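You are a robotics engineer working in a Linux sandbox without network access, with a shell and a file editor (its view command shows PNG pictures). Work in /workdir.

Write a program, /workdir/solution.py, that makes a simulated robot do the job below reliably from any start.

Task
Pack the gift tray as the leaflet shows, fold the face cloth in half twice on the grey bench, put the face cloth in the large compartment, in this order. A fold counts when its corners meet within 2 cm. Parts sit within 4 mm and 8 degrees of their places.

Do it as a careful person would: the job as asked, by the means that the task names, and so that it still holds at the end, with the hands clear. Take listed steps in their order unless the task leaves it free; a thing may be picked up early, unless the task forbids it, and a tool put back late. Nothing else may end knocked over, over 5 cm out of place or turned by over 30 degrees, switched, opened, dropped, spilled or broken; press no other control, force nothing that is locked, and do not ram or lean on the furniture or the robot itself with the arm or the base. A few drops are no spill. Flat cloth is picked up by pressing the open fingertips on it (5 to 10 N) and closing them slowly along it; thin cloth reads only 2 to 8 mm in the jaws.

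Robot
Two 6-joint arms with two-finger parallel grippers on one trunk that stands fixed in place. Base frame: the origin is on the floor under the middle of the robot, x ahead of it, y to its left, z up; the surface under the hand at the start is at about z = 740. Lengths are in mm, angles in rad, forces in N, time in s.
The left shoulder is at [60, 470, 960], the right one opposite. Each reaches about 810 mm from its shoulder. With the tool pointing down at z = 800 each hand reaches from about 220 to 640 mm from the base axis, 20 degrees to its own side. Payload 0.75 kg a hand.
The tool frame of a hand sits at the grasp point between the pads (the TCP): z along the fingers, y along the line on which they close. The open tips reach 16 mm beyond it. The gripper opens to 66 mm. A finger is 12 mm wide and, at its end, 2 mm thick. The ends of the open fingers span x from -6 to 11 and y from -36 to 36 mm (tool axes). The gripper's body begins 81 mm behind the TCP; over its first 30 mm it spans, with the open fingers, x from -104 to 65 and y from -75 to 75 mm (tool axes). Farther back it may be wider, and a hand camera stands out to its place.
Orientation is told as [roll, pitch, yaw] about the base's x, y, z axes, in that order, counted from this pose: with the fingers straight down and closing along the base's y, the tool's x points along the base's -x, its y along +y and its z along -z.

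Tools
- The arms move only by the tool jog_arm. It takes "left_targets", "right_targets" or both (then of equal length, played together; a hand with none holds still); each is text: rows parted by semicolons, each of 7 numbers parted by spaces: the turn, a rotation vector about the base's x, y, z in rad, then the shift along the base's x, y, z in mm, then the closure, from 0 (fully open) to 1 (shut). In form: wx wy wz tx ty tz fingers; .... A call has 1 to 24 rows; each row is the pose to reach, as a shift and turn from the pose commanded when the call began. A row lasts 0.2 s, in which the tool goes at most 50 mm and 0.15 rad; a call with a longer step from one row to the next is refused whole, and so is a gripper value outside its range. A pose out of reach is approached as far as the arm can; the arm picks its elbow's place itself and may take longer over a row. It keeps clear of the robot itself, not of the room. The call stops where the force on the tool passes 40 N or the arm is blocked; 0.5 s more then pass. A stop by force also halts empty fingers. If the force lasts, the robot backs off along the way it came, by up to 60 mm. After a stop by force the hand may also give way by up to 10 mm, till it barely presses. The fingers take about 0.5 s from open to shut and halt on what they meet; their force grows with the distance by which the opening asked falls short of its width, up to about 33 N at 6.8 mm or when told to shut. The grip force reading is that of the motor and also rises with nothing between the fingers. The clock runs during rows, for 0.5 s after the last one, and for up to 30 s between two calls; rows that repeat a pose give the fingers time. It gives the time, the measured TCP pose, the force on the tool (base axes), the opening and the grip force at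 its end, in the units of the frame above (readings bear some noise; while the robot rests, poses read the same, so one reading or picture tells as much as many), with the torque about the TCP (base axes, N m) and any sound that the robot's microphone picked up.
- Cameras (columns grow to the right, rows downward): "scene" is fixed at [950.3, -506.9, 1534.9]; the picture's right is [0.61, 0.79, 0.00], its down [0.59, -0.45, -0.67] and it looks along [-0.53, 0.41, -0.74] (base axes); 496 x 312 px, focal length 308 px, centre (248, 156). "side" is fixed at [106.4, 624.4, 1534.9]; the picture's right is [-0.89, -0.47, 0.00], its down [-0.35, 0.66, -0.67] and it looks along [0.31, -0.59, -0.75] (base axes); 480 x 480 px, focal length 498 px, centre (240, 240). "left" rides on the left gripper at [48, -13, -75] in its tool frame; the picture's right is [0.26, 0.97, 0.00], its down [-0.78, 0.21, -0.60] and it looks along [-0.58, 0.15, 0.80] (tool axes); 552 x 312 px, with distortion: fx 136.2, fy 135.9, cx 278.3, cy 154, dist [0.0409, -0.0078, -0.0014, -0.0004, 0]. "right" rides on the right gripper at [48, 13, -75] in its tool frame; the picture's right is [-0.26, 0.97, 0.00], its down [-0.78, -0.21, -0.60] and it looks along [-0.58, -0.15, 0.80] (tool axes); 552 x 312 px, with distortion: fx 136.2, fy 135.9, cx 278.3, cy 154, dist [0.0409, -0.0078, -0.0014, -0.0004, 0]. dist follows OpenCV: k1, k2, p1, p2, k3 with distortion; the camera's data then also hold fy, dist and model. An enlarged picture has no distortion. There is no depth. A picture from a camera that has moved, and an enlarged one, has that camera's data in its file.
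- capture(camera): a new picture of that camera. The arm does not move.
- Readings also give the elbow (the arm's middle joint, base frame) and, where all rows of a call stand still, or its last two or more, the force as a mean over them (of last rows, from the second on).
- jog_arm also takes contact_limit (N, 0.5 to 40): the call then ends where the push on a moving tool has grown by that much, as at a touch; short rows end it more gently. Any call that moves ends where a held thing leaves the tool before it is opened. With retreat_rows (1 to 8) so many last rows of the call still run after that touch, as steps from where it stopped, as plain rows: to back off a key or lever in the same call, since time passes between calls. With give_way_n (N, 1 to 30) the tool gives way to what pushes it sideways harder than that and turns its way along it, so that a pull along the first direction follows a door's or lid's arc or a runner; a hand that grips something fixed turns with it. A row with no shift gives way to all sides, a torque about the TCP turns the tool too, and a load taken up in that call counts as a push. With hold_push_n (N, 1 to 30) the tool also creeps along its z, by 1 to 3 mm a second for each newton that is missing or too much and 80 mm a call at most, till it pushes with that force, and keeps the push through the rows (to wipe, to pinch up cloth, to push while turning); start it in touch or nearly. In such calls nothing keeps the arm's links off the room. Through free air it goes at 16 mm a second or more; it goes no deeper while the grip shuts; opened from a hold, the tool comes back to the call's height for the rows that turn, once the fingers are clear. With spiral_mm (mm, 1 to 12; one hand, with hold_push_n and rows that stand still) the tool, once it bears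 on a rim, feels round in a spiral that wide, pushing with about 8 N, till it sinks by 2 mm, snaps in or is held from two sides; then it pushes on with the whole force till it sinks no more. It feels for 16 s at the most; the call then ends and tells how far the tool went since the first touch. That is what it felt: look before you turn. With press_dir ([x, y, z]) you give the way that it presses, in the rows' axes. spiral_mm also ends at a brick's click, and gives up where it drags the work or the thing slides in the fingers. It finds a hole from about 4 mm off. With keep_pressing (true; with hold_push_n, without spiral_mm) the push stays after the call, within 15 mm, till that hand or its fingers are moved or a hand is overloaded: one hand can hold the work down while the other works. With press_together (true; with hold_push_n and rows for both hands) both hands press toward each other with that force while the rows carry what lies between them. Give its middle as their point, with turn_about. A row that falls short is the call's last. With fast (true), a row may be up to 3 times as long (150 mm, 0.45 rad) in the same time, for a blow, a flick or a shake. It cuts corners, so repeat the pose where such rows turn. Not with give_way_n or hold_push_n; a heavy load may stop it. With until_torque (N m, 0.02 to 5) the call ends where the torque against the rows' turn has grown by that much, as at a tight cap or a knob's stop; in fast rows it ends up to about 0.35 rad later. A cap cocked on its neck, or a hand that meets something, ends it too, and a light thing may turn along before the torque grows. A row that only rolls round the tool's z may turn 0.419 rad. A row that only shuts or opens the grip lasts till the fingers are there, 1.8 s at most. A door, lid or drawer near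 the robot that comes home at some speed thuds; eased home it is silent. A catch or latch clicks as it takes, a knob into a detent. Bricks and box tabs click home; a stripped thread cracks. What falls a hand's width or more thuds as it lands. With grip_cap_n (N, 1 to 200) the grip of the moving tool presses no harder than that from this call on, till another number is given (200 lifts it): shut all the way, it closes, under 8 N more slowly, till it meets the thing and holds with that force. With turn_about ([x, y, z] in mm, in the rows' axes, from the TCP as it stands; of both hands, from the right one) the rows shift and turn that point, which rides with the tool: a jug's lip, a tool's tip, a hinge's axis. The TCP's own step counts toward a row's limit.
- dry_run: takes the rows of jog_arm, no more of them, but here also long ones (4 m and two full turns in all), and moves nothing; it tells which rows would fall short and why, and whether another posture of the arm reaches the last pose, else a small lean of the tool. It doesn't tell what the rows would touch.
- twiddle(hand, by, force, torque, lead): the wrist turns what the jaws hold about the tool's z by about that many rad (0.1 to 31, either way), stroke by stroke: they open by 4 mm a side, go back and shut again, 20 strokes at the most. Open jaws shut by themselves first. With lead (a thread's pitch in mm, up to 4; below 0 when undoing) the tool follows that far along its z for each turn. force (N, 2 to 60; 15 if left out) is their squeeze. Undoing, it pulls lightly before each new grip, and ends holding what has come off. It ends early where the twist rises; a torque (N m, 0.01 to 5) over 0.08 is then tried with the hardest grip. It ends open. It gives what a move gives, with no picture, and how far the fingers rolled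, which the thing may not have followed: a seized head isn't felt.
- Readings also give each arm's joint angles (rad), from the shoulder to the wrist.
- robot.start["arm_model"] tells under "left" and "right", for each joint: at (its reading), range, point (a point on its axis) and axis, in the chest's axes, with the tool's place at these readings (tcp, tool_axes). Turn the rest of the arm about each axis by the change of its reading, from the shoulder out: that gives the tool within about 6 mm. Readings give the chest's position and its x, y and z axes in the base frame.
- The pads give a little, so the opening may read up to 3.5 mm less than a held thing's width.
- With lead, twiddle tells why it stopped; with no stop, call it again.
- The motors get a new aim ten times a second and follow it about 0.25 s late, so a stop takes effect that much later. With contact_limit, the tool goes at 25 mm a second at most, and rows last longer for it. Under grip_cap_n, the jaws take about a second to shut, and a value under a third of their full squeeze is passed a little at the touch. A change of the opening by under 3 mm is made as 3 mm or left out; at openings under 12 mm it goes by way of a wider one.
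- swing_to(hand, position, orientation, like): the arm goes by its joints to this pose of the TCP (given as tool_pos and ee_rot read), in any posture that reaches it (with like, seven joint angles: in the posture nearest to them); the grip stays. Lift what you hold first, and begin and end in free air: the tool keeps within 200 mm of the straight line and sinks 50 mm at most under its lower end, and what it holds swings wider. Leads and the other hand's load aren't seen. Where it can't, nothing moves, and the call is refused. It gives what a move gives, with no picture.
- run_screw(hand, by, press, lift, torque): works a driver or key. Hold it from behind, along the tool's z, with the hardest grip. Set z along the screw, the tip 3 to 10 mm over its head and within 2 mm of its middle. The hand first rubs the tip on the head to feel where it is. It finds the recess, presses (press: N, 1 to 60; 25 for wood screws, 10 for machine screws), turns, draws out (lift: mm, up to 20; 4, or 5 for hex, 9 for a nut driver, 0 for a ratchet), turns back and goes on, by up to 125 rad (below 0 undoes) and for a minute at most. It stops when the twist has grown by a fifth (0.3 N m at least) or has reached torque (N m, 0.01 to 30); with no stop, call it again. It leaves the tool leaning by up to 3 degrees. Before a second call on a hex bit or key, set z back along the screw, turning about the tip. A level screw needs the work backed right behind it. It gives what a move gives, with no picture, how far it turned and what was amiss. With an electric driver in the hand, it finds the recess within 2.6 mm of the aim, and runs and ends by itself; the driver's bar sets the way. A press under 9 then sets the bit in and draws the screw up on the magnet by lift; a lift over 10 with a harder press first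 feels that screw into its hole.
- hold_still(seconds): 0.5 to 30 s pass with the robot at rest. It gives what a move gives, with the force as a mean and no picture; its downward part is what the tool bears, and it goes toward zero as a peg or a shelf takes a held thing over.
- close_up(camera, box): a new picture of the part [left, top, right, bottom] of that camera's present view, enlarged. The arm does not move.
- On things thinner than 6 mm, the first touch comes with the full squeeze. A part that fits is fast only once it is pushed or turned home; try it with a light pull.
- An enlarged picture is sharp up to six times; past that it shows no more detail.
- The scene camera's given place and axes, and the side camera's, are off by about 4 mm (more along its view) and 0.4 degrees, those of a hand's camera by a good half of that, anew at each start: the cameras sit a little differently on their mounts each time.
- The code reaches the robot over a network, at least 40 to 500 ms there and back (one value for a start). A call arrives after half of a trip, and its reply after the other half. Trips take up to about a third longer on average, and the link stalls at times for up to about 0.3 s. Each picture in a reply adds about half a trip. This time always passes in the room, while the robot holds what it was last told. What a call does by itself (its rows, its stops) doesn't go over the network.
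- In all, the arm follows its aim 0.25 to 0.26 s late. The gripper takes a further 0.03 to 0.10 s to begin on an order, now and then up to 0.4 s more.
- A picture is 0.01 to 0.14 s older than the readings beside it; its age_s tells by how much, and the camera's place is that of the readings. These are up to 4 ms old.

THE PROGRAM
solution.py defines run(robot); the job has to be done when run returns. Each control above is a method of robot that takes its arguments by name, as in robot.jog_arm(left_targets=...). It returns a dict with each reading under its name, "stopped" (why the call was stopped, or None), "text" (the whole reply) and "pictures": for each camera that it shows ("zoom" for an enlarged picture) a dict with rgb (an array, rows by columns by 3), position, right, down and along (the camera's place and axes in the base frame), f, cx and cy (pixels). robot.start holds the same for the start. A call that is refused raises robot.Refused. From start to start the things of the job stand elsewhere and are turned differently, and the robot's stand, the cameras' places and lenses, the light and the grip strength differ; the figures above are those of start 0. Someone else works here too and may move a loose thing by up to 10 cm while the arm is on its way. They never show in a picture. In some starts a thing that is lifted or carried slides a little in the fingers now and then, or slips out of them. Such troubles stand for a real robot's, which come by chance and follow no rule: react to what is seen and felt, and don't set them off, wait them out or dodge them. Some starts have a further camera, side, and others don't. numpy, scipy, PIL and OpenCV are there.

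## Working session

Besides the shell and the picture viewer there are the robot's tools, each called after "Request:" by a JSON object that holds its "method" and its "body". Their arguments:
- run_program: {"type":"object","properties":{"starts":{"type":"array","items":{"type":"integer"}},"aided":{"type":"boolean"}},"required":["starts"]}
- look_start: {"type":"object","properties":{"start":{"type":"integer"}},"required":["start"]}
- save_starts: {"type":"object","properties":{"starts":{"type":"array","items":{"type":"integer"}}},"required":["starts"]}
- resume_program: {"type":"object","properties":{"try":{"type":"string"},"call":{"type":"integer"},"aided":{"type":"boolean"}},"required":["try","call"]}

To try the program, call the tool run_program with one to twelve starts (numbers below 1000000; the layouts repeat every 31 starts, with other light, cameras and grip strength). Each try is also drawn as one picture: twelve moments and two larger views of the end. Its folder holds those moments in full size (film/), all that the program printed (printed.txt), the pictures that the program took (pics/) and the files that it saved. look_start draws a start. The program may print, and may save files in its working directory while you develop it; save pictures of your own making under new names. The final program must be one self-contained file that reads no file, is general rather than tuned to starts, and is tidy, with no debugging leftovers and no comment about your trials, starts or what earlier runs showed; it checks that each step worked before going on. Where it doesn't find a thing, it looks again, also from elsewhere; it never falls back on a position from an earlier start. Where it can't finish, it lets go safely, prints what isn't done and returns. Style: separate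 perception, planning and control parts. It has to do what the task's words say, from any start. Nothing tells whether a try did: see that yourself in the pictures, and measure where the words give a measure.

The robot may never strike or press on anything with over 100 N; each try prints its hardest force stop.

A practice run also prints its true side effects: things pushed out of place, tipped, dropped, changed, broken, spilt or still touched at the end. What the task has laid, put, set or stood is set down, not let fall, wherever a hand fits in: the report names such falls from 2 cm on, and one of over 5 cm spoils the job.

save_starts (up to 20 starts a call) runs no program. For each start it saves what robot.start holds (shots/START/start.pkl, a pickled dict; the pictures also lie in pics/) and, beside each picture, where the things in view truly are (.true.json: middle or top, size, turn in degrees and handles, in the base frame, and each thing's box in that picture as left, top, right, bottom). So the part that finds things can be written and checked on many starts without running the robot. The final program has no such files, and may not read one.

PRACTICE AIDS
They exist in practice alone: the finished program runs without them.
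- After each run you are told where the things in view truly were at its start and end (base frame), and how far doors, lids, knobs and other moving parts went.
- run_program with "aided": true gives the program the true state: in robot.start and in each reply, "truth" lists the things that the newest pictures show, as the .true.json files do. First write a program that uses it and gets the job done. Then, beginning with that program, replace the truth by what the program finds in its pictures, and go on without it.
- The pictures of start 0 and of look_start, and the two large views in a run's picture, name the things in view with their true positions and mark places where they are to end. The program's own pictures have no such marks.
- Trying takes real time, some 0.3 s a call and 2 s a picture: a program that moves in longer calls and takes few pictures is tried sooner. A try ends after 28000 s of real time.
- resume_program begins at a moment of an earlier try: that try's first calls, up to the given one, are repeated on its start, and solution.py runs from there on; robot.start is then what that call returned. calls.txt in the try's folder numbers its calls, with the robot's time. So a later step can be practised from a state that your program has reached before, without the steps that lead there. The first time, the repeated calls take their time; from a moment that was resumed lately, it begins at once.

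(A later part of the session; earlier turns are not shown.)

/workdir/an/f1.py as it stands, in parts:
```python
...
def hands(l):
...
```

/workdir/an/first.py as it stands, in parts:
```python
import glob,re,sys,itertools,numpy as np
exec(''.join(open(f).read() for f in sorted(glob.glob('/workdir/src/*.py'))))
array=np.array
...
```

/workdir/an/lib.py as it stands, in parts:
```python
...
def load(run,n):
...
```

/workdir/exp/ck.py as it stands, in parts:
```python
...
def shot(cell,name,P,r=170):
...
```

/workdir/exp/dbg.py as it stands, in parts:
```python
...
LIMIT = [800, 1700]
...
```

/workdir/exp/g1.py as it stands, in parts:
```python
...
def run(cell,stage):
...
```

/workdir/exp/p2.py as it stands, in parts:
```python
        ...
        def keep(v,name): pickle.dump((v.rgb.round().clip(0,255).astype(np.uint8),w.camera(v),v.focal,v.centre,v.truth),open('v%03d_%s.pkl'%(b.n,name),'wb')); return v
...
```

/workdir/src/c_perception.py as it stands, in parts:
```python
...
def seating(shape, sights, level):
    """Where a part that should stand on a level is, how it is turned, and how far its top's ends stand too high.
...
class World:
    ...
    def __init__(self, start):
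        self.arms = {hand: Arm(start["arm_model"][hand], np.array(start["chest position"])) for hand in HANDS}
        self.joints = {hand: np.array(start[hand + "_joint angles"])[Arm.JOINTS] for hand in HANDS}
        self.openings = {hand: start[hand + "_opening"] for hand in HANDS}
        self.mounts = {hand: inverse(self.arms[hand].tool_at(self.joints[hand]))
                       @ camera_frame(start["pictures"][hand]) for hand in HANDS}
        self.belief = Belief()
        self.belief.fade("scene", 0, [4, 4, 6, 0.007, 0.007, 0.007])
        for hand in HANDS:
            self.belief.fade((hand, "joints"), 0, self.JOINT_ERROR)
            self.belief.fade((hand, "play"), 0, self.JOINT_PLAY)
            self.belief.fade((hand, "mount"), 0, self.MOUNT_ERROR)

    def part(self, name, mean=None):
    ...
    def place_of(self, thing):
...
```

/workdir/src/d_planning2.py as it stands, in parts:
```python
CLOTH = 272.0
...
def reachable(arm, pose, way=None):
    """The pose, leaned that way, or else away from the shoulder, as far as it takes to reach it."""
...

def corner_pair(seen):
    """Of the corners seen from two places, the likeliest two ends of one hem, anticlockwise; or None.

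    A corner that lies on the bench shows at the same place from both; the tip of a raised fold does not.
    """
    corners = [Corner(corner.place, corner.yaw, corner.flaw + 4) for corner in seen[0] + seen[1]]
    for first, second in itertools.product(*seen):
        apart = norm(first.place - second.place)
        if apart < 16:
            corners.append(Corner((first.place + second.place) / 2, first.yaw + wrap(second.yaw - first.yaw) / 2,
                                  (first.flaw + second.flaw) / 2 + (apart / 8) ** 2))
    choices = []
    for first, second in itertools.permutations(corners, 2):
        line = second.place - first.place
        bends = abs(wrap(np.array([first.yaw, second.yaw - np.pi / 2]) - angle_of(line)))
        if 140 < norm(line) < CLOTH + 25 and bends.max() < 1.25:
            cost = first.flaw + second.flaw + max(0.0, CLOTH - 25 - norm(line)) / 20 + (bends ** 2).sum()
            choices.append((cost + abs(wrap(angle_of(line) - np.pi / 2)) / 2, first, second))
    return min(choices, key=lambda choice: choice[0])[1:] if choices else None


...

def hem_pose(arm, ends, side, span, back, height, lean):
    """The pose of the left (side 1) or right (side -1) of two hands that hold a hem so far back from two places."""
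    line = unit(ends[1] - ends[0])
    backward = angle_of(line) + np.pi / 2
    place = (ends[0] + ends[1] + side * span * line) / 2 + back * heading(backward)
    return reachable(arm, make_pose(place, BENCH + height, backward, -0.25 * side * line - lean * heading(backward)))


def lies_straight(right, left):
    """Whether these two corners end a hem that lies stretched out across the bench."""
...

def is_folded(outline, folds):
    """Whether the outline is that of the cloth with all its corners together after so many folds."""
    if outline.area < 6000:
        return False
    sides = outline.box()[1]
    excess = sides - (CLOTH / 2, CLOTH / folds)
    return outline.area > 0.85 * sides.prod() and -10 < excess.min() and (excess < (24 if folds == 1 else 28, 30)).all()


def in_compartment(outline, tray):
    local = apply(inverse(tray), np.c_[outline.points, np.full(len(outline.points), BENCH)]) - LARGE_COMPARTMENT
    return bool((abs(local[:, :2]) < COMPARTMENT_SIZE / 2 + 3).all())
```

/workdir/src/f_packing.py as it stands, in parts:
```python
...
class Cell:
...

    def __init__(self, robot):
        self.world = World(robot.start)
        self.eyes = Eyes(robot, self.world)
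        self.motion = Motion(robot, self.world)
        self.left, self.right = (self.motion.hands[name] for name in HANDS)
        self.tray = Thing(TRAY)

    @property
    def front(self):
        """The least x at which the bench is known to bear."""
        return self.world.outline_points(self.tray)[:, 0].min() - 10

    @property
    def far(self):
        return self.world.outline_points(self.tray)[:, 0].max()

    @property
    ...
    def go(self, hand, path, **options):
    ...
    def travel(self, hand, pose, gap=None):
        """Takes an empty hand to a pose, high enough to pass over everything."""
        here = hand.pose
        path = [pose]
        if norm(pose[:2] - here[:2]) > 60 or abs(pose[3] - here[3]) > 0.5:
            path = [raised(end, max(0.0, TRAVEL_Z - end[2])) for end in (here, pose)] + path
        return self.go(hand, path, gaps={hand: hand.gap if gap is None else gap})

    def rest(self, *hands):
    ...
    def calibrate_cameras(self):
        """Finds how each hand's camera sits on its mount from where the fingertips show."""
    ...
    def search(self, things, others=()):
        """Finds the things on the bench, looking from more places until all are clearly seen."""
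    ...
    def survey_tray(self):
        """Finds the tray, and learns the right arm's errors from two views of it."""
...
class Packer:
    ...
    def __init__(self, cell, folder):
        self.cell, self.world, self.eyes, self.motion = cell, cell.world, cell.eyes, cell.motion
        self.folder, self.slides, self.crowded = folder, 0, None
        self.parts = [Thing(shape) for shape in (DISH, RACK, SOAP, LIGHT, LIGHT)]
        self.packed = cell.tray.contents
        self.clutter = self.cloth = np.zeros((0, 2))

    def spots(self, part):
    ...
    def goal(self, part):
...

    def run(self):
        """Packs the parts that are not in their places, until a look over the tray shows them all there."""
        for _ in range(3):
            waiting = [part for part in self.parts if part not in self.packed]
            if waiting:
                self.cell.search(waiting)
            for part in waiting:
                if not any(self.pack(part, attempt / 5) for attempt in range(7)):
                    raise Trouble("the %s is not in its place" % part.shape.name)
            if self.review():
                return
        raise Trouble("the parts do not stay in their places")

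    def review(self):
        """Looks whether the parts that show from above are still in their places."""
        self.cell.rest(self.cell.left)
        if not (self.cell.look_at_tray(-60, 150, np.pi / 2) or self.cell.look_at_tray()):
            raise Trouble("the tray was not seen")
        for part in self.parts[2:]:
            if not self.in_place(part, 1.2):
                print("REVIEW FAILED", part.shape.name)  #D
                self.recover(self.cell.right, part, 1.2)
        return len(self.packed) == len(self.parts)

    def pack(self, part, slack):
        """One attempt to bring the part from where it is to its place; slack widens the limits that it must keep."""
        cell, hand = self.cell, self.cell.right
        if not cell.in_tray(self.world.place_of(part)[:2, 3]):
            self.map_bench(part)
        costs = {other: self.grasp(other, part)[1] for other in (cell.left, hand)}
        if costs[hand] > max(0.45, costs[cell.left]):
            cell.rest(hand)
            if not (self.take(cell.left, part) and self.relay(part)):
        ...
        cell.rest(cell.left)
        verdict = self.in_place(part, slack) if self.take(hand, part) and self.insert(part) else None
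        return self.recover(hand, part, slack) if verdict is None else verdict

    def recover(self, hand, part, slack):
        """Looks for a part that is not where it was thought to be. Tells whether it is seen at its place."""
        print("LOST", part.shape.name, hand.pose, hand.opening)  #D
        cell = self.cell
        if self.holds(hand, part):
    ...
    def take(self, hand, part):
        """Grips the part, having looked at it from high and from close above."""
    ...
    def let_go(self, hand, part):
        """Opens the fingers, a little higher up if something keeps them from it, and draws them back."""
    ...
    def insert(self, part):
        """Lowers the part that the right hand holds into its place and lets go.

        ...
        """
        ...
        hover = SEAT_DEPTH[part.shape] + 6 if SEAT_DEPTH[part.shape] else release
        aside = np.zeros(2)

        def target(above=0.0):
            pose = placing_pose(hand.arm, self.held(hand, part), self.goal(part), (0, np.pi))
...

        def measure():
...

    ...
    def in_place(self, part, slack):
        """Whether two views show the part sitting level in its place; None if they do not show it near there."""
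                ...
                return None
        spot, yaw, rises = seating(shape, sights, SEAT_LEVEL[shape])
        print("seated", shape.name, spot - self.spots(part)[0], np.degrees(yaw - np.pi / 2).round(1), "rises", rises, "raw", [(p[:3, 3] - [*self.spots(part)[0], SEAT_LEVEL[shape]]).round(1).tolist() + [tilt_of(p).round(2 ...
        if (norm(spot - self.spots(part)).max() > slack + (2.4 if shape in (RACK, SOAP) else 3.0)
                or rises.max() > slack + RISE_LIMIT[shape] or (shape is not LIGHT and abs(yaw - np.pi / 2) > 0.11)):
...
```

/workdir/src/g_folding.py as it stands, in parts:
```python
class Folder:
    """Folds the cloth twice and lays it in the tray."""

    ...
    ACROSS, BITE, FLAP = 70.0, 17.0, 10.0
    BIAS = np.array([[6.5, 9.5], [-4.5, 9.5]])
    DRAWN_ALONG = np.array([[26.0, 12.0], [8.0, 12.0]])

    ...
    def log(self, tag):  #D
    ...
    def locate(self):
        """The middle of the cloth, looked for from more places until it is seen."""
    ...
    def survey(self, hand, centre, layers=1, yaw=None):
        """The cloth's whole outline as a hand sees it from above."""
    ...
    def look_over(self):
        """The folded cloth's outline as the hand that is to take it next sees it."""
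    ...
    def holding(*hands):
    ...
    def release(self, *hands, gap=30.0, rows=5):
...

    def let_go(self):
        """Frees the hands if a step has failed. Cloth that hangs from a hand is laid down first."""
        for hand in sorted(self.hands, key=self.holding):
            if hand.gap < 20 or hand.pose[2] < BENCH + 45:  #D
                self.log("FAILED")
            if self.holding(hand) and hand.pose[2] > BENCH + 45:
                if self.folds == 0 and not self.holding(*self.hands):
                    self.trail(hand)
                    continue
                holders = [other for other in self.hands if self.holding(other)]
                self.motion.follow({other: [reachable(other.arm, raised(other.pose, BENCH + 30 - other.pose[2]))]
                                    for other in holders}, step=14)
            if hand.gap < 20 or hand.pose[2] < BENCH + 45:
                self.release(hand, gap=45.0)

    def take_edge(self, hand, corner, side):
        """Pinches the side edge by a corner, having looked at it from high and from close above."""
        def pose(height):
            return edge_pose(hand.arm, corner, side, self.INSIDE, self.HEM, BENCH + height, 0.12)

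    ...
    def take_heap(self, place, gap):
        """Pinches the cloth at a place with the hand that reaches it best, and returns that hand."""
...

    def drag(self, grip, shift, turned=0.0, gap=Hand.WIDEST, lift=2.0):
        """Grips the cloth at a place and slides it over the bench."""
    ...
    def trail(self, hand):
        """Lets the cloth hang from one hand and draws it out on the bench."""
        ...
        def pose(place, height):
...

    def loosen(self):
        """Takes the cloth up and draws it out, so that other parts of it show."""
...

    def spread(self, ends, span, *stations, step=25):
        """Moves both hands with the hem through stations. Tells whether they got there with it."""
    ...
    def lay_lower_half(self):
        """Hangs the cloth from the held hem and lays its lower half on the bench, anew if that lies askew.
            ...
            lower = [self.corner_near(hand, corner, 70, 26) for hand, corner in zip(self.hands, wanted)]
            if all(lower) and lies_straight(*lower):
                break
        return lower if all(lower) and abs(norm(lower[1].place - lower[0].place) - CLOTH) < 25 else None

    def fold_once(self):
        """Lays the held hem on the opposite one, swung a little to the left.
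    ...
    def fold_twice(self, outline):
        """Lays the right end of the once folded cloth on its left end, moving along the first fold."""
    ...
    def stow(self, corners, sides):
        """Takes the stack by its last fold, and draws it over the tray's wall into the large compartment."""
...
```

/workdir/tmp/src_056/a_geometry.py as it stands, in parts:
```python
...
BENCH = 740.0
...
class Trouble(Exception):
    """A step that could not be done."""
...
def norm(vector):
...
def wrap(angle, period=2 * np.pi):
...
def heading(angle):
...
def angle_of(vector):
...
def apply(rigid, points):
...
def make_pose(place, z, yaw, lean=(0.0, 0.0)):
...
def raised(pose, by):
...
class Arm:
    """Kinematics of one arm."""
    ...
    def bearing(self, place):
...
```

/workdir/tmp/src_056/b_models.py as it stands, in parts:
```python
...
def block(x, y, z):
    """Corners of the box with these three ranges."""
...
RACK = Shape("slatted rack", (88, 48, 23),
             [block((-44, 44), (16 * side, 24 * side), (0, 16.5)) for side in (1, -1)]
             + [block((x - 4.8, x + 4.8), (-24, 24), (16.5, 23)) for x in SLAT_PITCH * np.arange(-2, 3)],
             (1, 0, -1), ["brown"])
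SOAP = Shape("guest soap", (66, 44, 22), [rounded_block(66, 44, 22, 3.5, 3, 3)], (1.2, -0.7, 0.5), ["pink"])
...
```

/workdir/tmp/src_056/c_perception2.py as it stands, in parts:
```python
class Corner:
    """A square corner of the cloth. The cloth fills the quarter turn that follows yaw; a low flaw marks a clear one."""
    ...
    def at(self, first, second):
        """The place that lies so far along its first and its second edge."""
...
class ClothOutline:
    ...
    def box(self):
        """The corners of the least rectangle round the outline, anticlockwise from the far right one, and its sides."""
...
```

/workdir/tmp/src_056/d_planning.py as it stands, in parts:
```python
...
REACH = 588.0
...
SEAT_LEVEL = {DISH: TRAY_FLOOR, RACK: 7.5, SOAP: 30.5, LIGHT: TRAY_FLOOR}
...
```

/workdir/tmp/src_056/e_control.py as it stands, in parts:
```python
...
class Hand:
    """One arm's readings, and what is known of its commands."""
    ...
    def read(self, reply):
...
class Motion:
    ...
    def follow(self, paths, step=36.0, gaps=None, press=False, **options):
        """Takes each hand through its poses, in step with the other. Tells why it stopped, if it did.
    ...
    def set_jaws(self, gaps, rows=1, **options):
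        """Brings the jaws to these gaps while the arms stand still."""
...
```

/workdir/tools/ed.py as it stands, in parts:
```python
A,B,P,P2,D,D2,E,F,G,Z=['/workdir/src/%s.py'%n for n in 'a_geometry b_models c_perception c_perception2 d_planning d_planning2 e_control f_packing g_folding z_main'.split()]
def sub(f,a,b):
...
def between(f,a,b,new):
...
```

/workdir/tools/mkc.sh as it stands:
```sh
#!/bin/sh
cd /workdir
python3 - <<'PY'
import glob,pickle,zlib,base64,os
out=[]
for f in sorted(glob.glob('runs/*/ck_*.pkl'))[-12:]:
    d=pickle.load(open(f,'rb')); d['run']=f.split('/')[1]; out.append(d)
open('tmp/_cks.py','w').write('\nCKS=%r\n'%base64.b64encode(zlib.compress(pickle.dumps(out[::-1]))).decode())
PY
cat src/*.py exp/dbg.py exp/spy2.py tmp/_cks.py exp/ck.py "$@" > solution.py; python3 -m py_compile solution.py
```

```bash
cd /workdir; cat > an/box.py <<'EOF'
import glob,re,sys,numpy as np
for f in sorted(glob.glob('/workdir/runs/05[4-9]*/out.txt')+glob.glob('/workdir/runs/06*/out.txt')):
    if int(f.split('/')[-2][:3])<int(sys.argv[2]): continue
    L=open(f).read().split('\n'); seen=set()
    for i,l in enumerate(L):
        if l.startswith(sys.argv[1]):
            b=[x for x in L[max(0,i-4):i] if x.startswith('  box')]
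            if not b: continue
            v=[float(x) for x in re.findall(r'[\d.]+',b[-1])]
            if len(v)<4: continue
            if sys.argv[1]=='STATE1':
                C=np.array(eval(re.search(r'(\[\[.*?\]\])',l).group(1))); 
                if C.shape!=(4,3): continue
                o=np.argsort(C[:,1]); e=[np.linalg.norm((C[o[k]]-C[o[k+1]])[:2]) for k in (0,2)]
                t='R %2.0f L %2.0f'%tuple(e)
            else: t=''.join(re.findall(r'SPREAD \d+',l))
            print(f.split('/')[-2],'area %5d sides %3.0f %3.0f fill %.3f'%(v[0],v[1],v[2],v[0]/v[1]/v[2]),t)
EOF
python3 an/box.py STATE1 57; python3 an/box.py STATE2 57
```

```text
057_start31 area 38745 sides 141 285 fill 0.966 R 11 L  5
057_start33 area 38533 sides 142 285 fill 0.952 R 14 L  6
057_start39 area 39475 sides 142 287 fill 0.964 R 11 L  7
057_start41 area 38639 sides 142 284 fill 0.959 R  7 L 10
057_start43 area 38333 sides 142 286 fill 0.947 R 15 L  9
057_start44 area 39015 sides 145 288 fill 0.936 R 19 L  3
057_start45 area 38440 sides 139 285 fill 0.971 R 12 L  5
057_start46 area 39039 sides 143 286 fill 0.952 R 15 L  8
057_start48 area 38715 sides 142 285 fill 0.958 R 17 L  7
057_start52 area 39920 sides 145 289 fill 0.952 R 10 L  9
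057_start53 area 38775 sides 142 285 fill 0.963 R 14 L  6
057_start68 area 38812 sides 141 283 fill 0.974 R 14 L  3
058_start55 area 39421 sides 142 287 fill 0.963 R 13 L 11
058_start56 area 39279 sides 144 285 fill 0.960 R 13 L 12
058_start57 area 39658 sides 147 283 fill 0.957 R 16 L 11
058_start58 area 39261 sides 141 287 fill 0.966 R 13 L  8
058_start60 area 39461 sides 142 288 fill 0.962 R 15 L 13
058_start62 area 39200 sides 144 285 fill 0.956 R 22 L  8
058_start63 area 39666 sides 141 287 fill 0.977 R 23 L  8
058_start69 area 38883 sides 143 284 fill 0.958 R 13 L  9
058_start71 area 36286 sides 141 297 fill 0.865 R 36 L 24
057_start31 area 21494 sides 155 150 fill 0.925 SPREAD 13
057_start39 area 21629 sides 155 150 fill 0.929 SPREAD 11
057_start41 area 21423 sides 149 153 fill 0.940 SPREAD 28
057_start41 area 21595 sides 148 154 fill 0.949 SPREAD 24
057_start43 area 21397 sides 157 149 fill 0.914 SPREAD 10
057_start43 area 21077 sides 149 148 fill 0.951 SPREAD 12
057_start45 area 21115 sides 152 150 fill 0.924 SPREAD 13
057_start45 area 21031 sides 151 147 fill 0.953 SPREAD 17
057_start46 area 21087 sides 151 149 fill 0.937 SPREAD 12
057_start46 area 21023 sides 147 151 fill 0.951 SPREAD 10
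057_start48 area 21033 sides 153 149 fill 0.924 SPREAD 14
057_start52 area 22624 sides 156 156 fill 0.928 SPREAD 24
057_start52 area 21983 sides 156 151 fill 0.933 SPREAD 30
057_start53 area 22161 sides 151 153 fill 0.956 SPREAD 19
057_start53 area 21759 sides 151 151 fill 0.950 SPREAD 21
057_start68 area 20661 sides 150 147 fill 0.939 SPREAD 7
057_start68 area 20878 sides 147 149 fill 0.958 SPREAD 13
058_start55 area 21434 sides 153 150 fill 0.936 SPREAD 12
058_start55 area 20872 sides 146 150 fill 0.955 SPREAD 11
058_start56 area 21415 sides 154 153 fill 0.907 SPREAD 13
058_start56 area 20992 sides 149 148 fill 0.952 SPREAD 18
058_start57 area 20042 sides 153 139 fill 0.940 SPREAD 12
058_start57 area 20486 sides 152 141 fill 0.955 SPREAD 16
058_start58 area 21702 sides 156 151 fill 0.920 SPREAD 9
058_start58 area 21345 sides 149 150 fill 0.952 SPREAD 12
058_start60 area 20647 sides 150 148 fill 0.930 SPREAD 13
058_start60 area 20444 sides 147 147 fill 0.948 SPREAD 12
058_start62 area 20792 sides 151 150 fill 0.921 SPREAD 15
058_start62 area 20357 sides 146 149 fill 0.935 SPREAD 16
058_start63 area 21083 sides 152 149 fill 0.931 SPREAD 8
058_start63 area 21188 sides 148 150 fill 0.957 SPREAD 17
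058_start69 area 21050 sides 151 150 fill 0.933 SPREAD 9
058_start69 area 20864 sides 148 148 fill 0.957 SPREAD 12
058_start71 area 18461 sides 139 145 fill 0.915 SPREAD 65
058_start71 area 18425 sides 137 149 fill 0.904 SPREAD 64
```

```bash
cd /workdir; grep -c "^trailed" runs/*/out.txt | grep -v ":0" | sed 's/runs.//; s/.out.txt//' | tr '\n' ' '; echo; python3 - <<'EOF'
import glob,re
import numpy as np
R=[];Lf=[]
for f in sorted(glob.glob('/workdir/runs/05[4-8]*/out.txt')):
    L=open(f).read().split('\n')
    h=[l for l in L if l.startswith('HEM')]
    if h:
        o=re.findall(r'o([\d.]+) Fz',h[0]); i=L.index(h[0])
        p=[re.findall(r'\| (\w) [^|]*?o([\d.]+) Fz',l) for l in L[max(0,i-14):i] if l.startswith('pinched')][-2:]
        print(f.split('/')[-2][4:],p[0][-1][1],p[-1][0][1],end=' | ')
EOF
```

```text
028_start14:2 029_start23:13 052_start18:2 
start32 3.8 3.6 | start34 3.4 3.2 | start35 3.4 2.4 | start36 3.2 3.2 | start38 3.7 6.5 | start42 4.3 3.2 | start47 3.8 3.4 | start49 3.2 5.1 | start50 3.6 3.1 | start51 3.4 5.8 | start61 3.4 4.4 | start31 4.8 4.2 | start33 4.0 3.0 | start39 3.9 3.1 | start41 3.6 4.2 | start43 4.1 3.0 | start44 3.5 3.2 | start45 5.2 2.8 | start46 4.5 4.2 | start48 3.4 6.3 | start52 3.8 2.7 | start53 4.3 3.2 | start68 3.6 2.5 | start54 4.8 4.5 | start55 3.5 4.0 | start56 3.7 4.3 | start57 3.8 2.6 | start58 4.2 3.1 | start60 3.5 4.7 | start62 5.0 3.0 | start63 5.5 3.0 | start69 3.5 4.3 | start71 4.7 4.0 | 
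```

```bash
cd /workdir; python3 an/tab.py '057*' '058*'; cat an/f1.py | head -30; python3 an/f1.py '058*' | cut -c1-200
```

```text
057_start31  f1 L  -5,  1 R   2, 11 | pin dy -11 -15 -17 off   9 o 8.3  7.0 |  -4,  2   2, 13   2,  5 S13
057_start33  f1 L  -3,  5 R   6, 13 | pin dy  -8 -13 -12 off  14 o 8.2  7.3
057_start39  f1 L  -7,  1 R   3, 11 | pin dy  -9 -13 -17 off   7 o 8.2  7.4 |  -6,  2   1, 10   1,  2 S11
057_start41  f1 L   4, -9 R  -3,  6 | pin dy -10 -13 -13 off   6 o10.0 10.4 |   4, -8  -7, 18   2,  1 S28 |   4, -3  -7, 18   5, -1 S24
057_start43  f1 L  -8,  5 R   7, 13 | pin dy  -8 -12 -12 off  13 o 7.8  7.0 |  -6,  6   4,  6   1,  3 S10 |  -6,  7   1,  7   3, -1 S12
057_start44  f1 L   0,  3 R   8, 17 | pin dy -10 -14 -15 off  16 o 7.3  6.2
057_start45  f1 L  -3,  4 R   4, 11 | pin dy -11 -14 -16 off   9 o 7.3  6.6 |  -3,  5   5,  2   3, -6 S13 |  -4,  5   2,  3   5,-10 S17
057_start46  f1 L  -6,  5 R   7, 13 | pin dy -11 -17 -20 off  10 o 8.1  6.8 |  -6,  5   0, 12  -3,  7 S12 |  -5,  8   1, 10  -1,  1 S10
057_start48  f1 L   2, -7 R  -2, 17 | pin dy -11 -15 -20 off  12 o 8.6  6.3 |   2, -6   0,  8   0,  0 S14
057_start52  f1 L  -7, -6 R  -7,  7 | pin dy  -9 -10 -12 off   5 o 8.4  7.2 |  -7, -6  -4, 13   7, -8 S24 |  -6, -5  -9,  9  12,-13 S30
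057_start53  f1 L   1, -6 R  -8, 11 | pin dy -11 -12 -16 off   7 o 7.6  6.7 |   2, -5   0, 14   9,  1 S19 |   0, -1  -4, 13   8, -4 S21
057_start68  f1 L  -3,  1 R   2, 14 | pin dy  -9 -11 -17 off   8 o 7.0  5.9 |  -2,  1  -1,  6  -2, -1 S 7 |  -3,  3  -3,  5   1, -7 S13
058_start55  f1 L -10,  4 R   3, 13 | pin dy  -8 -12 -14 off  11 o 7.5  7.0 |  -9,  4  -1, 12  -3,  8 S12 |  -8,  8  -1, 10   0,  1 S11
058_start56  f1 L -12,  0 R   3, 13 | pin dy -10 -15 -14 off  14 o 8.4  6.5 | -12,  2   1,  2  -1, -1 S13 | -11,  4  -1,  3   2, -8 S18
058_start57  f1 L -10, -4 R   2, 16 | pin dy  -8  -9  -9 off  16 o 8.0  7.4 | -12,  0  -2, -3  -5,  2 S12 | -11, -9  -2,-16  -1,-13 S16
058_start58  f1 L  -7,  3 R   2, 13 | pin dy -12 -15 -18 off  10 o 7.3  6.3 |  -6,  3   1,  9   1,  4 S 9 |  -6,  5   0,  9   5,  0 S12
058_start60  f1 L -13,  3 R   2, 15 | pin dy -12 -15 -14 off  16 o 8.6  7.0 | -12,  4  -4,  6  -9,  5 S13 | -10,  6  -4,  7  -3, -2 S12
058_start62  f1 L  -8, -2 R   6, 21 | pin dy  -8 -10 -10 off  21 o 7.3  6.6 |  -8,  0   6,  4  -4,  4 S15 |  -9,  3   6, -2   0, -2 S16
058_start63  f1 L  -8,  2 R  -4, 23 | pin dy  -7 -10 -12 off  21 o 7.4  6.3 |  -8,  2  -4,  6  -4, -1 S 8 |  -7,  5  -4,  5   2, -9 S17
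058_start69  f1 L  -9, -2 R   1, 13 | pin dy -10 -16 -16 off  13 o 8.6  7.0 |  -7,  0   2,  2   0,  0 S 9 |  -8,  4   1,  4   1, -4 S12
058_start71  f1 L  -9, 22 R  -2, 36 | pin dy -13  13  -8 off  15 o 7.4  7.0 | -10, 24 -62, 13 -59, 27 S65 | -12, 29 -64,  7 -53, 29 S64
import sys,glob,re,pickle,numpy as np
sys.argv,pats=sys.argv[:1],sys.argv[1:]
exec(open('an/tab.py').read())
def hands(l):
    return {m[0]:(np.array([float(x) for x in m[1].split()]),float(m[2])) for m in re.findall(r'\| ([lr]) \[([^\]]*)\] o([\d.]+)',l)}
for pat in pats:
  for run in sorted(glob.glob('/workdir/runs/'+pat)):
    try: T,ev=states(run)
    except Exception: continue
    tags=[e[0] for e in ev]
    if 'STATE1' not in tags: continue
    s1=tags.index('STATE1'); op=max(k for k in range(s1) if tags[k]=='open'); sp=op-1
    C=T[ev[s1][1]][0]; L=np.argsort(C[:,1]); r=L[:2][np.argsort(C[L[:2],2])]; l=L[2:][np.argsort(C[L[2:],2])]; a,d,b,c=l[0],l[1],r[0],r[1]
    S=T[ev[sp][1]][0]; H=hands(ev[sp][2]); B=T[ev[sp-1][1]][0]
    txt=open(run+'/out.txt').read(); seg=txt[:txt.index(ev[sp][2])]
    near={h:re.findall(r'near %s .*?\[\(array\(\[ *([-\d.]+) *, *([-\d.]+)'%h,seg) for h in('left','right')}
    eL=np.array(near['left'][-1],float)-B[a,:2]; eR=np.array(near['right'][-1],float)-B[b,:2]
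    hl=H['l'][0]-[*eL,0]; hr=H['r'][0]-[*eR,0]
    print('%-11s L %s R %s| left o%.1f flag %s over %s lowmove %s | right o%.1f flag %s over %s lowmove %s| span %d hem %d z %d %d'%(run[-11:],fmt(C[d]-C[a]),fmt(C[c]-C[b]),H['l'][1],'%3d,%3d,%3d'%tuple(S[d]-hl),fmt(C[d]-hl),fmt(C[a]-B[a]),H['r'][1],'%3d,%3d,%3d'%tuple(S[c]-hr),fmt(C[c]-hr),fmt(C[b]-B[b]),np.linalg.norm((hl-hr)[:2]),np.linalg.norm((C[d]-C[c])[:2]),C[d,2]-740,C[c,2]-740))
058_start55 L -10,  4 R   3, 13| left o3.7 flag  13,  1,  0 over  14, 25 lowmove   6, -1 | right o3.3 flag  11,  0,  3 over  15,-27 lowmove   0,  0| span 212 hem 263 z 8 15
058_start56 L -12,  0 R   3, 13| left o4.0 flag  10,  1, 15 over  11, 23 lowmove   6, -1 | right o3.4 flag  13,  1,  8 over  15,-25 lowmove   0,  1| span 212 hem 259 z 16 15
058_start57 L -10, -4 R   2, 16| left o4.5 flag   9,  5,  9 over   7, 22 lowmove   0,  0 | right o3.2 flag  12, -2, 14 over  15,-26 lowmove   0,  0| span 207 hem 256 z 13 10
058_start58 L  -7,  3 R   2, 13| left o2.8 flag   6,  4, 17 over  17, 27 lowmove   4, -1 | right o3.5 flag  10, -1,  2 over  13,-30 lowmove   1,  1| span 208 hem 264 z 14 13
058_start60 L -13,  3 R   2, 15| left o2.7 flag   0,  4, 20 over   8, 25 lowmove   2,  0 | right o3.1 flag   9,  0,  6 over  14,-24 lowmove   0,  0| span 214 hem 263 z 17 14
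058_start62 L  -8, -2 R   6, 21| left o2.6 flag  10,  2, 17 over   8, 25 lowmove   1, -1 | right o4.3 flag  10,  1,  6 over  19,-21 lowmove   0,  1| span 208 hem 255 z 18 13
058_start63 L  -8,  2 R  -4, 23| left o2.2 flag   2,  6, 17 over   9, 29 lowmove   2,  0 | right o3.3 flag  11,  0,  9 over  10,-20 lowmove   0,  0| span 206 hem 255 z 13 30
058_start69 L  -9, -2 R   1, 13| left o3.9 flag  12,  3, 13 over   9, 24 lowmove   1,  0 | right o3.1 flag  10,  0,  1 over  16,-25 lowmove   2,  3| span 207 hem 257 z 17 11
058_start71 L  -9, 22 R  -2, 36| left o2.7 flag  15,  3, 13 over  18, 30 lowmove   3, -5 | right o4.1 flag  16, 11, -1 over   7,  2 lowmove   0, -1| span 229 hem 259 z 14 9
```

```bash
cd /workdir; cp -r src tmp/src_058; cat > tmp/e1.py <<'EOF'
from ed import *
# ---- packing: aim off by the measured miss
sub(F,'''        self.clutter = self.cloth = np.zeros((0, 2))
''','''        self.allowance = {part: np.zeros(2) for part in self.parts}
        self.clutter = self.cloth = np.zeros((0, 2))
''')
sub(F,'''        verdict = self.in_place(part, slack) if self.take(hand, part) and self.insert(part) else None
''','''        verdict = self.in_place(part, slack) if self.take(hand, part) and self.insert(part) else None
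        if verdict is False and part.shape in (RACK, SOAP):
            miss = (self.world.place_of(part) - self.goal(part))[:2, 3]
            if norm(miss) < 7:
                self.allowance[part] = np.clip(self.allowance[part] - 0.6 * miss, -2.5, 2.5)
                print("  in: allowance", self.allowance[part])  #D
''')
sub(F,'''        aside = np.zeros(2)

''','''        aside = self.allowance[part]

''')
sub(F,'''        spot, yaw, rises = seating(shape, sights, SEAT_LEVEL[shape])
''','''        spot, yaw, rises = seating(shape, sights, SEAT_LEVEL[shape])
        self.last_seen = spot
''')
sub(F,'''            miss = (self.world.place_of(part) - self.goal(part))[:2, 3]
''','''            miss = (apply(self.world.place_of(cell.tray), np.r_[self.last_seen, 0]) - self.goal(part)[:3, 3])[:2]
''')
sub(F,'''        self.allowance = {part: np.zeros(2) for part in self.parts}
''','''        self.allowance, self.last_seen = {part: np.zeros(2) for part in self.parts}, None
''')
sub(F,'''        """One attempt to bring the part from where it is to its place; slack widens the limits that it must keep."""
''','''        """One attempt to bring the part from where it is to its place; slack widens the limits that it must keep.

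        If a stacked part comes to lie beside its place, the next attempt allows for that.
        """
''')
# ---- cloth planning
between(D2,'def corner_pair(seen):','def hem_pose(','''def fused_corners(seen):
    """The corners seen from two places, the clearest first.

    A corner that lies on the bench shows at the same place from both; the tip of a raised fold does not.
    """
    corners = [Corner(corner.place, corner.yaw, corner.flaw + 4) for corner in seen[0] + seen[1]]
    for first, second in itertools.product(*seen):
        apart = norm(first.place - second.place)
        if apart < 16:
            corners.append(Corner((first.place + second.place) / 2, first.yaw + wrap(second.yaw - first.yaw) / 2,
                                  (first.flaw + second.flaw) / 2 + (apart / 8) ** 2))
    return sorted(corners, key=lambda corner: corner.flaw)


def corner_pair(corners, expected):
    """The likeliest two ends of one hem, anticlockwise, or None; expected are their places, if known."""
    choices = []
    for first, second in itertools.permutations(corners, 2):
        line = second.place - first.place
        bends = abs(wrap(np.array([first.yaw, second.yaw - np.pi / 2]) - angle_of(line)))
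        if 160 < norm(line) < CLOTH + 25 and bends.max() < 1.25:
            cost = first.flaw + second.flaw + max(0.0, CLOTH - 25 - norm(line)) / 20 + (bends ** 2).sum()
            if expected is not None:
                cost += np.minimum(norm(expected - [first.place, second.place]), 100).sum() / 15
            choices.append((cost + abs(wrap(angle_of(line) - np.pi / 2)) / 2, first, second))
    return min(choices, key=lambda choice: choice[0])[1:] if choices else None


def is_far_hem(right, left):
    """Whether these corners end a hem that lies well spread on the far side of the cloth."""
    line = left.place - right.place
    return (norm(line) > 205 and abs(wrap(angle_of(line) - np.pi / 2)) < 0.95
            and -0.2 < wrap(right.yaw) < 2.3 and -0.65 < wrap(left.yaw - np.pi) < 1.7)


def shift_into_reach(arms, ends, centre, front, beside):
    """A short shift of the cloth after which the right and the left arm reach two places on it; zero if they do now."""
    shifts = block(np.arange(-300, 301, 10), np.arange(-400, 401, 10), [0])[:, :2]
    ends = ends[np.argsort(ends[:, 1]), None] + shifts
    reaches = norm(ends - np.array([arm.shoulder[:2] for arm in arms])[:, None])
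    room = np.min([*(REACH + 50 - reaches), *(reaches - 280), *(ends[..., 0] - front - 20), *(ends[..., 1] - beside - 47),
                   centre[0] + shifts[:, 0] - front - 40, centre[1] + shifts[:, 1] - beside - 80], axis=0)
    if room[np.argmin(norm(shifts))] >= 0:
        return np.zeros(2)
    return shifts[np.argmax(np.minimum(room, 45) - norm(shifts) / 5)]


def edge_pose(arm, corner, side, inside, back, z, lean):
    """A pose by the first (side -1) or second (side 1) end of a hem that closes along it.

    It lies inside from the side edge and back from the hem, and leans inward. The camera is toward the far side.
    """
    inward, backward = corner.yaw + np.pi / 2 * np.array([side > 0, side < 0])
    place = corner.place + inside * heading(inward) + back * heading(backward)
    way = -np.sign(arm.shoulder[1])
    winding = min(3.3 - (3.3 - way * (backward - arm.bearing(place))) % np.pi, 2.92)
    return reachable(arm, make_pose(place, z, arm.bearing(place) + way * winding, lean * heading(inward)))


''')
between(D2,'def is_folded(','def in_compartment(','''def is_folded(outline, folds):
    """Whether the outline is that of the cloth with all its corners together after so many folds."""
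    if outline.area < (CLOTH + 6 * (folds - 1)) ** 2 / 2 ** folds:
        return False
    sides = outline.box()[1]
    excess = sides - (CLOTH / 2, CLOTH / folds)
    return outline.area > (0.94 - 0.03 * folds) * sides.prod() and (excess < (18 if folds == 1 else 26, 24)).all()


''')
# ---- folder
sub(G,"np.array([[6.5, 9.5], [-4.5, 9.5]])","np.array([[6.5, 8.3], [-2.5, 8.3]])")
between(G,'    def run(self):','    @property\n    def site','''    def run(self):
        """Looks the cloth over before each step, and goes back a step where it does not lie as it should."""
        for _ in range(16):
            outline = self.look_over() if self.folds else None
            self.log("STATE%d" % self.folds)
            if self.folds == 0:
                self.first_fold()
                self.folds = 1
            elif not is_folded(outline, self.folds):
                self.folds -= 1
                if self.folds == 0:
                    self.loosen(self.centre, outline.corners())
            elif self.folds == 1:
                self.fold_twice(outline)
                self.folds = 2
            elif in_compartment(outline, self.world.place_of(self.cell.tray)):
                return
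            else:
                self.stow(*outline.box())
            self.let_go()
        raise Trouble("the face cloth did not stay folded")

''')
between(G,'    def let_go(self):','    def take_edge(','''    def let_go(self):
        """Frees the hands if a step has failed. Cloth that hangs from them is laid down first."""
        for hand in sorted(self.hands, key=lambda hand: (self.holding(hand), -hand.opening)):
            if hand.gap < 20 or hand.pose[2] < BENCH + 45:  #D
                self.log("FAILED")
            if self.holding(hand) and hand.pose[2] > BENCH + 45:
                if self.folds == 0 and not self.holding(*self.hands):
                    self.trail(hand)
                    continue
                holders = [other for other in self.hands if self.holding(other)]
                self.motion.follow({other: [reachable(other.arm, raised(other.pose, BENCH + 30 - other.pose[2]))]
                                    for other in holders}, step=14)
                self.release(hand, gap=45.0)
                if len(holders) == 2:
                    self.trail(*[other for other in holders if other is not hand])
            if hand.gap < 20 or hand.pose[2] < BENCH + 45:
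                self.release(hand, gap=45.0)

''')
sub(G,'''    def drag(self, grip, shift, turned=0.0, gap=Hand.WIDEST, lift=2.0):''','''    def drag(self, grip, shift, gap=Hand.WIDEST, lift=2.0):''')
sub(G,'''            here = hand.pose
            end = make_pose(here[:2] + shift, here[2] + lift, here[3] + turned, here[4:])
            self.cell.go(hand, [reachable(hand.arm, end)], step=16)
''','''            self.cell.go(hand, [reachable(hand.arm, hand.pose + np.r_[shift, lift, 0, 0, 0])], step=16)
''')
between(G,'    def loosen(self):','    def spread(','''    def loosen(self, centre, corners):
        """Takes the cloth up, by its clearest corner or now and then by its middle, and draws it out."""
        hand = self.take_heap(corners[0].at(18, 18) if corners and self.trails % 3 < 2 else centre, 30.0)
        if self.holding(hand):
            self.trail(hand)
        else:
            self.trails += 1
            self.release(hand, gap=45.0)

    def first_fold(self):
        """Works the cloth until a hem lies ready on its far side, and folds it by that hem."""
        cell, expected, setbacks = self.cell, None, 0
        for _ in range(24):
            centre = self.locate()
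            corners = fused_corners([self.survey(hand, centre).corners() for hand in self.hands[::-1]])
            pair, expected = corner_pair(corners, expected), None
            print("pair", [[(c.place, np.degrees(c.yaw), c.flaw) for c in cs] for cs in [corners, [], pair or []]])  #D
            self.log("pair")
            if pair is None or setbacks >= 4:
                self.loosen(centre, corners)
                setbacks = 0
                continue
            ends = np.array([corner.place for corner in pair])
            shift = shift_into_reach([hand.arm for hand in self.hands], ends, centre, cell.front, cell.beside)
            if shift.any():
                behind = ends.mean(axis=0) + 72 * heading(angle_of(ends[1] - ends[0]) + np.pi / 2)
                self.drag(centre + np.clip(behind - centre, -25, 25), shift)
                expected, setbacks = ends + shift, setbacks + 1
            elif not self.take_ends(pair):
                setbacks += 2
            elif not is_far_hem(*pair):
                self.lay_out(min(norm(ends[1] - ends[0]), self.SPAN - 10))
                setbacks += 1
            elif self.fold_once():
                return
            self.let_go()
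        raise Trouble("the face cloth could not be laid out")

    def take_ends(self, pair):
        """Pinches both ends of a hem, each with the hand on its side."""
        right, left = self.hands
        ends = sorted(zip(pair, (-1, 1)), key=lambda end: end[0].place[1])
        self.cell.rest(left)
        if not self.take_edge(right, *ends[0]):
            return False
        yaw = min(np.pi, right.arm.bearing(right.pose) + 2.15)
        aside = reachable(right.arm, make_pose(right.pose, BENCH + 22, yaw, (0, 0.5)))
        self.cell.go(right, [raised(right.pose, 14), aside])
        self.log("aside")
        return self.holding(right) and self.take_edge(left, *ends[1]) and self.holding(right)

    def lay_out(self, span):
        """Hangs the cloth from both hands and lays it down so that its lower hem lies flat on the far side."""
        self.log("COARSE")
        ends = self.site + [[50, -CLOTH / 2], [50, CLOTH / 2]]
        if (self.spread(ends, span - 28, (35, 130, 0.1))
                and self.spread(ends, span, (30, 220, 0.2), (0, 325, 0.2), (-45, 305, 0.2))
                and self.spread(ends, span, (-15, 250, 0.2), (83, 190, 0.2), (150, 110, 0.2), (185, 30, 0.2))):
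            self.release(*self.hands, gap=45.0)

''')
sub(G,'''            if all(lower) and lies_straight(*lower):
                break
''','''            if not any(lower) or (all(lower) and lies_straight(*lower)):
                break
''')
EOF
PYTHONPATH=tools python3 tmp/e1.py; cat tools/ed.py; grep -n "take_hem\|find_hem\|within_reach\|self.drag\|\.drag(" src/*.py exp/g1.py exp/ck.py
```

```text
A,B,P,P2,D,D2,E,F,G,Z=['/workdir/src/%s.py'%n for n in 'a_geometry b_models c_perception c_perception2 d_planning d_planning2 e_control f_packing g_folding z_main'.split()]
def sub(f,a,b):
    s=open(f).read(); assert s.count(a)==1,(f,a,s.count(a)); open(f,'w').write(s.replace(a,b))
def between(f,a,b,new):
    s=open(f).read(); i=s.index(a); j=s.index(b,i) if b else len(s); open(f,'w').write(s[:i]+new+s[j:])
src/f_packing.py:285:            self.folder.drag(grip, slide, gap=40.0, lift=30.0)
src/g_folding.py:245:                self.drag(centre + np.clip(behind - centre, -25, 25), shift)
```

```bash
cd /workdir; cat > tmp/e2.py <<'EOF'
from ed import *
between(G,'    def let_go(self):','    def take_edge(','''    def let_go(self):
        """Frees the hands if a step has failed. Cloth that hangs from them is laid down by the last one."""
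        for hand in sorted(self.hands, key=lambda hand: (self.holding(hand), -hand.opening)):
            if hand.gap < 20 or hand.pose[2] < BENCH + 45:  #D
                self.log("FAILED")
            if self.holding(hand) and hand.pose[2] > BENCH + 45 and not self.holding(*self.hands):
                if self.folds == 0:
                    self.trail(hand)
                else:
                    self.cell.go(hand, [reachable(hand.arm, raised(hand.pose, BENCH + 30 - hand.pose[2]))], step=14)
            if hand.gap < 20 or hand.pose[2] < BENCH + 45:
                self.release(hand, gap=45.0)

''')
EOF
PYTHONPATH=tools python3 tmp/e2.py
cat > exp/g3.py <<'EOF'
LIMIT[:]=[1500,1500]
@staged
def run(cell,stage):
    f=Folder(cell); L,R=cell.left,cell.right; b=cell.motion.robot
    cell.calibrate_cameras(); cell.survey_tray()
    kind=[int(b.start['left_tool_pos'][0]*10+b.start['pictures']['scene']['position'][0]*10)%3]
    fold=f.fold_once
    def fo():
        if kind[0]==2: return fold()
        f.log('HEM'); return f.lay_lower_half() is not None
    f.fold_once=fo
    while True:
        try: f.folds=0; f.first_fold()
        except Trouble as t: print('TROUBLE',t); continue
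        f.log('TRIAL%d'%kind[0])
        if kind[0]==2:
            f.folds=1; o=f.look_over(); f.log('STATE1'); print('FOLDED',is_folded(o,1)); f.folds=0; f.loosen(f.centre,o.corners())
        else:
            cell.motion.set_jaws({(L,R)[kind[0]]:30.0}); f.let_go()
        kind[0]=(kind[0]+1)%3
_log=Folder.log
def _log2(s,tag):
    _log(s,tag)
    if tag in('STATE1','pair','hung'):
        c=[x for x in s.motion.robot.truth or [] if x['name']=='face cloth']
        if tag=='hung': shot(s.cell,tag,c[0]['centre'] if c else (*s.site,760),260)
Folder.log=_log2
EOF
tools/mkc.sh exp/g3.py; python3 - <<'EOF'
import glob,numpy as np,pickle
exec(''.join(open(f).read() for f in sorted(glob.glob('/workdir/src/*.py'))))
d=pickle.load(open('/workdir/shots/0/start.pkl','rb'))
arms=[Arm(d['arm_model'][h],np.array(d['chest position'])) for h in('right','left')]
for R,L,c,fr,be in [((355,-238,0),(530,-70,170),(419,-99),272,-292),((406,-199,7),(556,-21,152),(447,-53),322,-242),((501,-280,22),(593,-57,187),(507,-135),272,-342),((617,-128,35),(652,93,185),(582,5),322,-192),((472,-114,30),(528,107,190),(445,32),272,-192),((372,-67,7),(512,112,157),(406,72),272,-142)]:
    pair=[Corner(np.array(x[:2],float),np.radians(x[2])) for x in(R,L)]
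    ends=np.array([x.place for x in pair]); s=shift_into_reach(arms,ends,np.array(c),fr,be)
    ps=[edge_pose(a,Corner(x.place+s,x.yaw),sd,8,16,BENCH,.12) for a,x,sd in zip(arms,pair,(-1,1))]
    print(s,is_far_hem(*pair),[np.r_[p[:2],np.degrees(p[3]),p[4:]].round(2).tolist() for p in ps])
print([28+31*k for k in range(3,15)])
EOF
```

```text
[-20. 150.] True [[343.0, -72.0, 90.0, 0.12, 0.0], [492.85, 74.9, -190.0, -0.02, -0.12]]
[-20. 140.] True [[391.99, -42.14, 97.0, 0.12, 0.01], [518.12, 119.45, -204.73, -0.06, -0.11]]
[-110.  110.] True [[392.42, -152.17, 112.0, 0.11, 0.04], [468.09, 43.11, -173.0, 0.01, -0.12]]
[-110.   40.] True [[504.38, -70.3, 125.0, 0.1, 0.07], [526.76, 123.64, -175.0, 0.01, -0.12]]
[0. 0.] True [[470.93, -96.14, 120.0, 0.1, 0.06], [513.63, 96.34, -170.0, 0.02, -0.12]]
[0. 0.] True [[377.99, -50.14, 97.0, 0.12, 0.01], [494.15, 110.89, -203.0, -0.05, -0.11]]
[121, 152, 183, 214, 245, 276, 307, 338, 369, 400, 431, 462]
```

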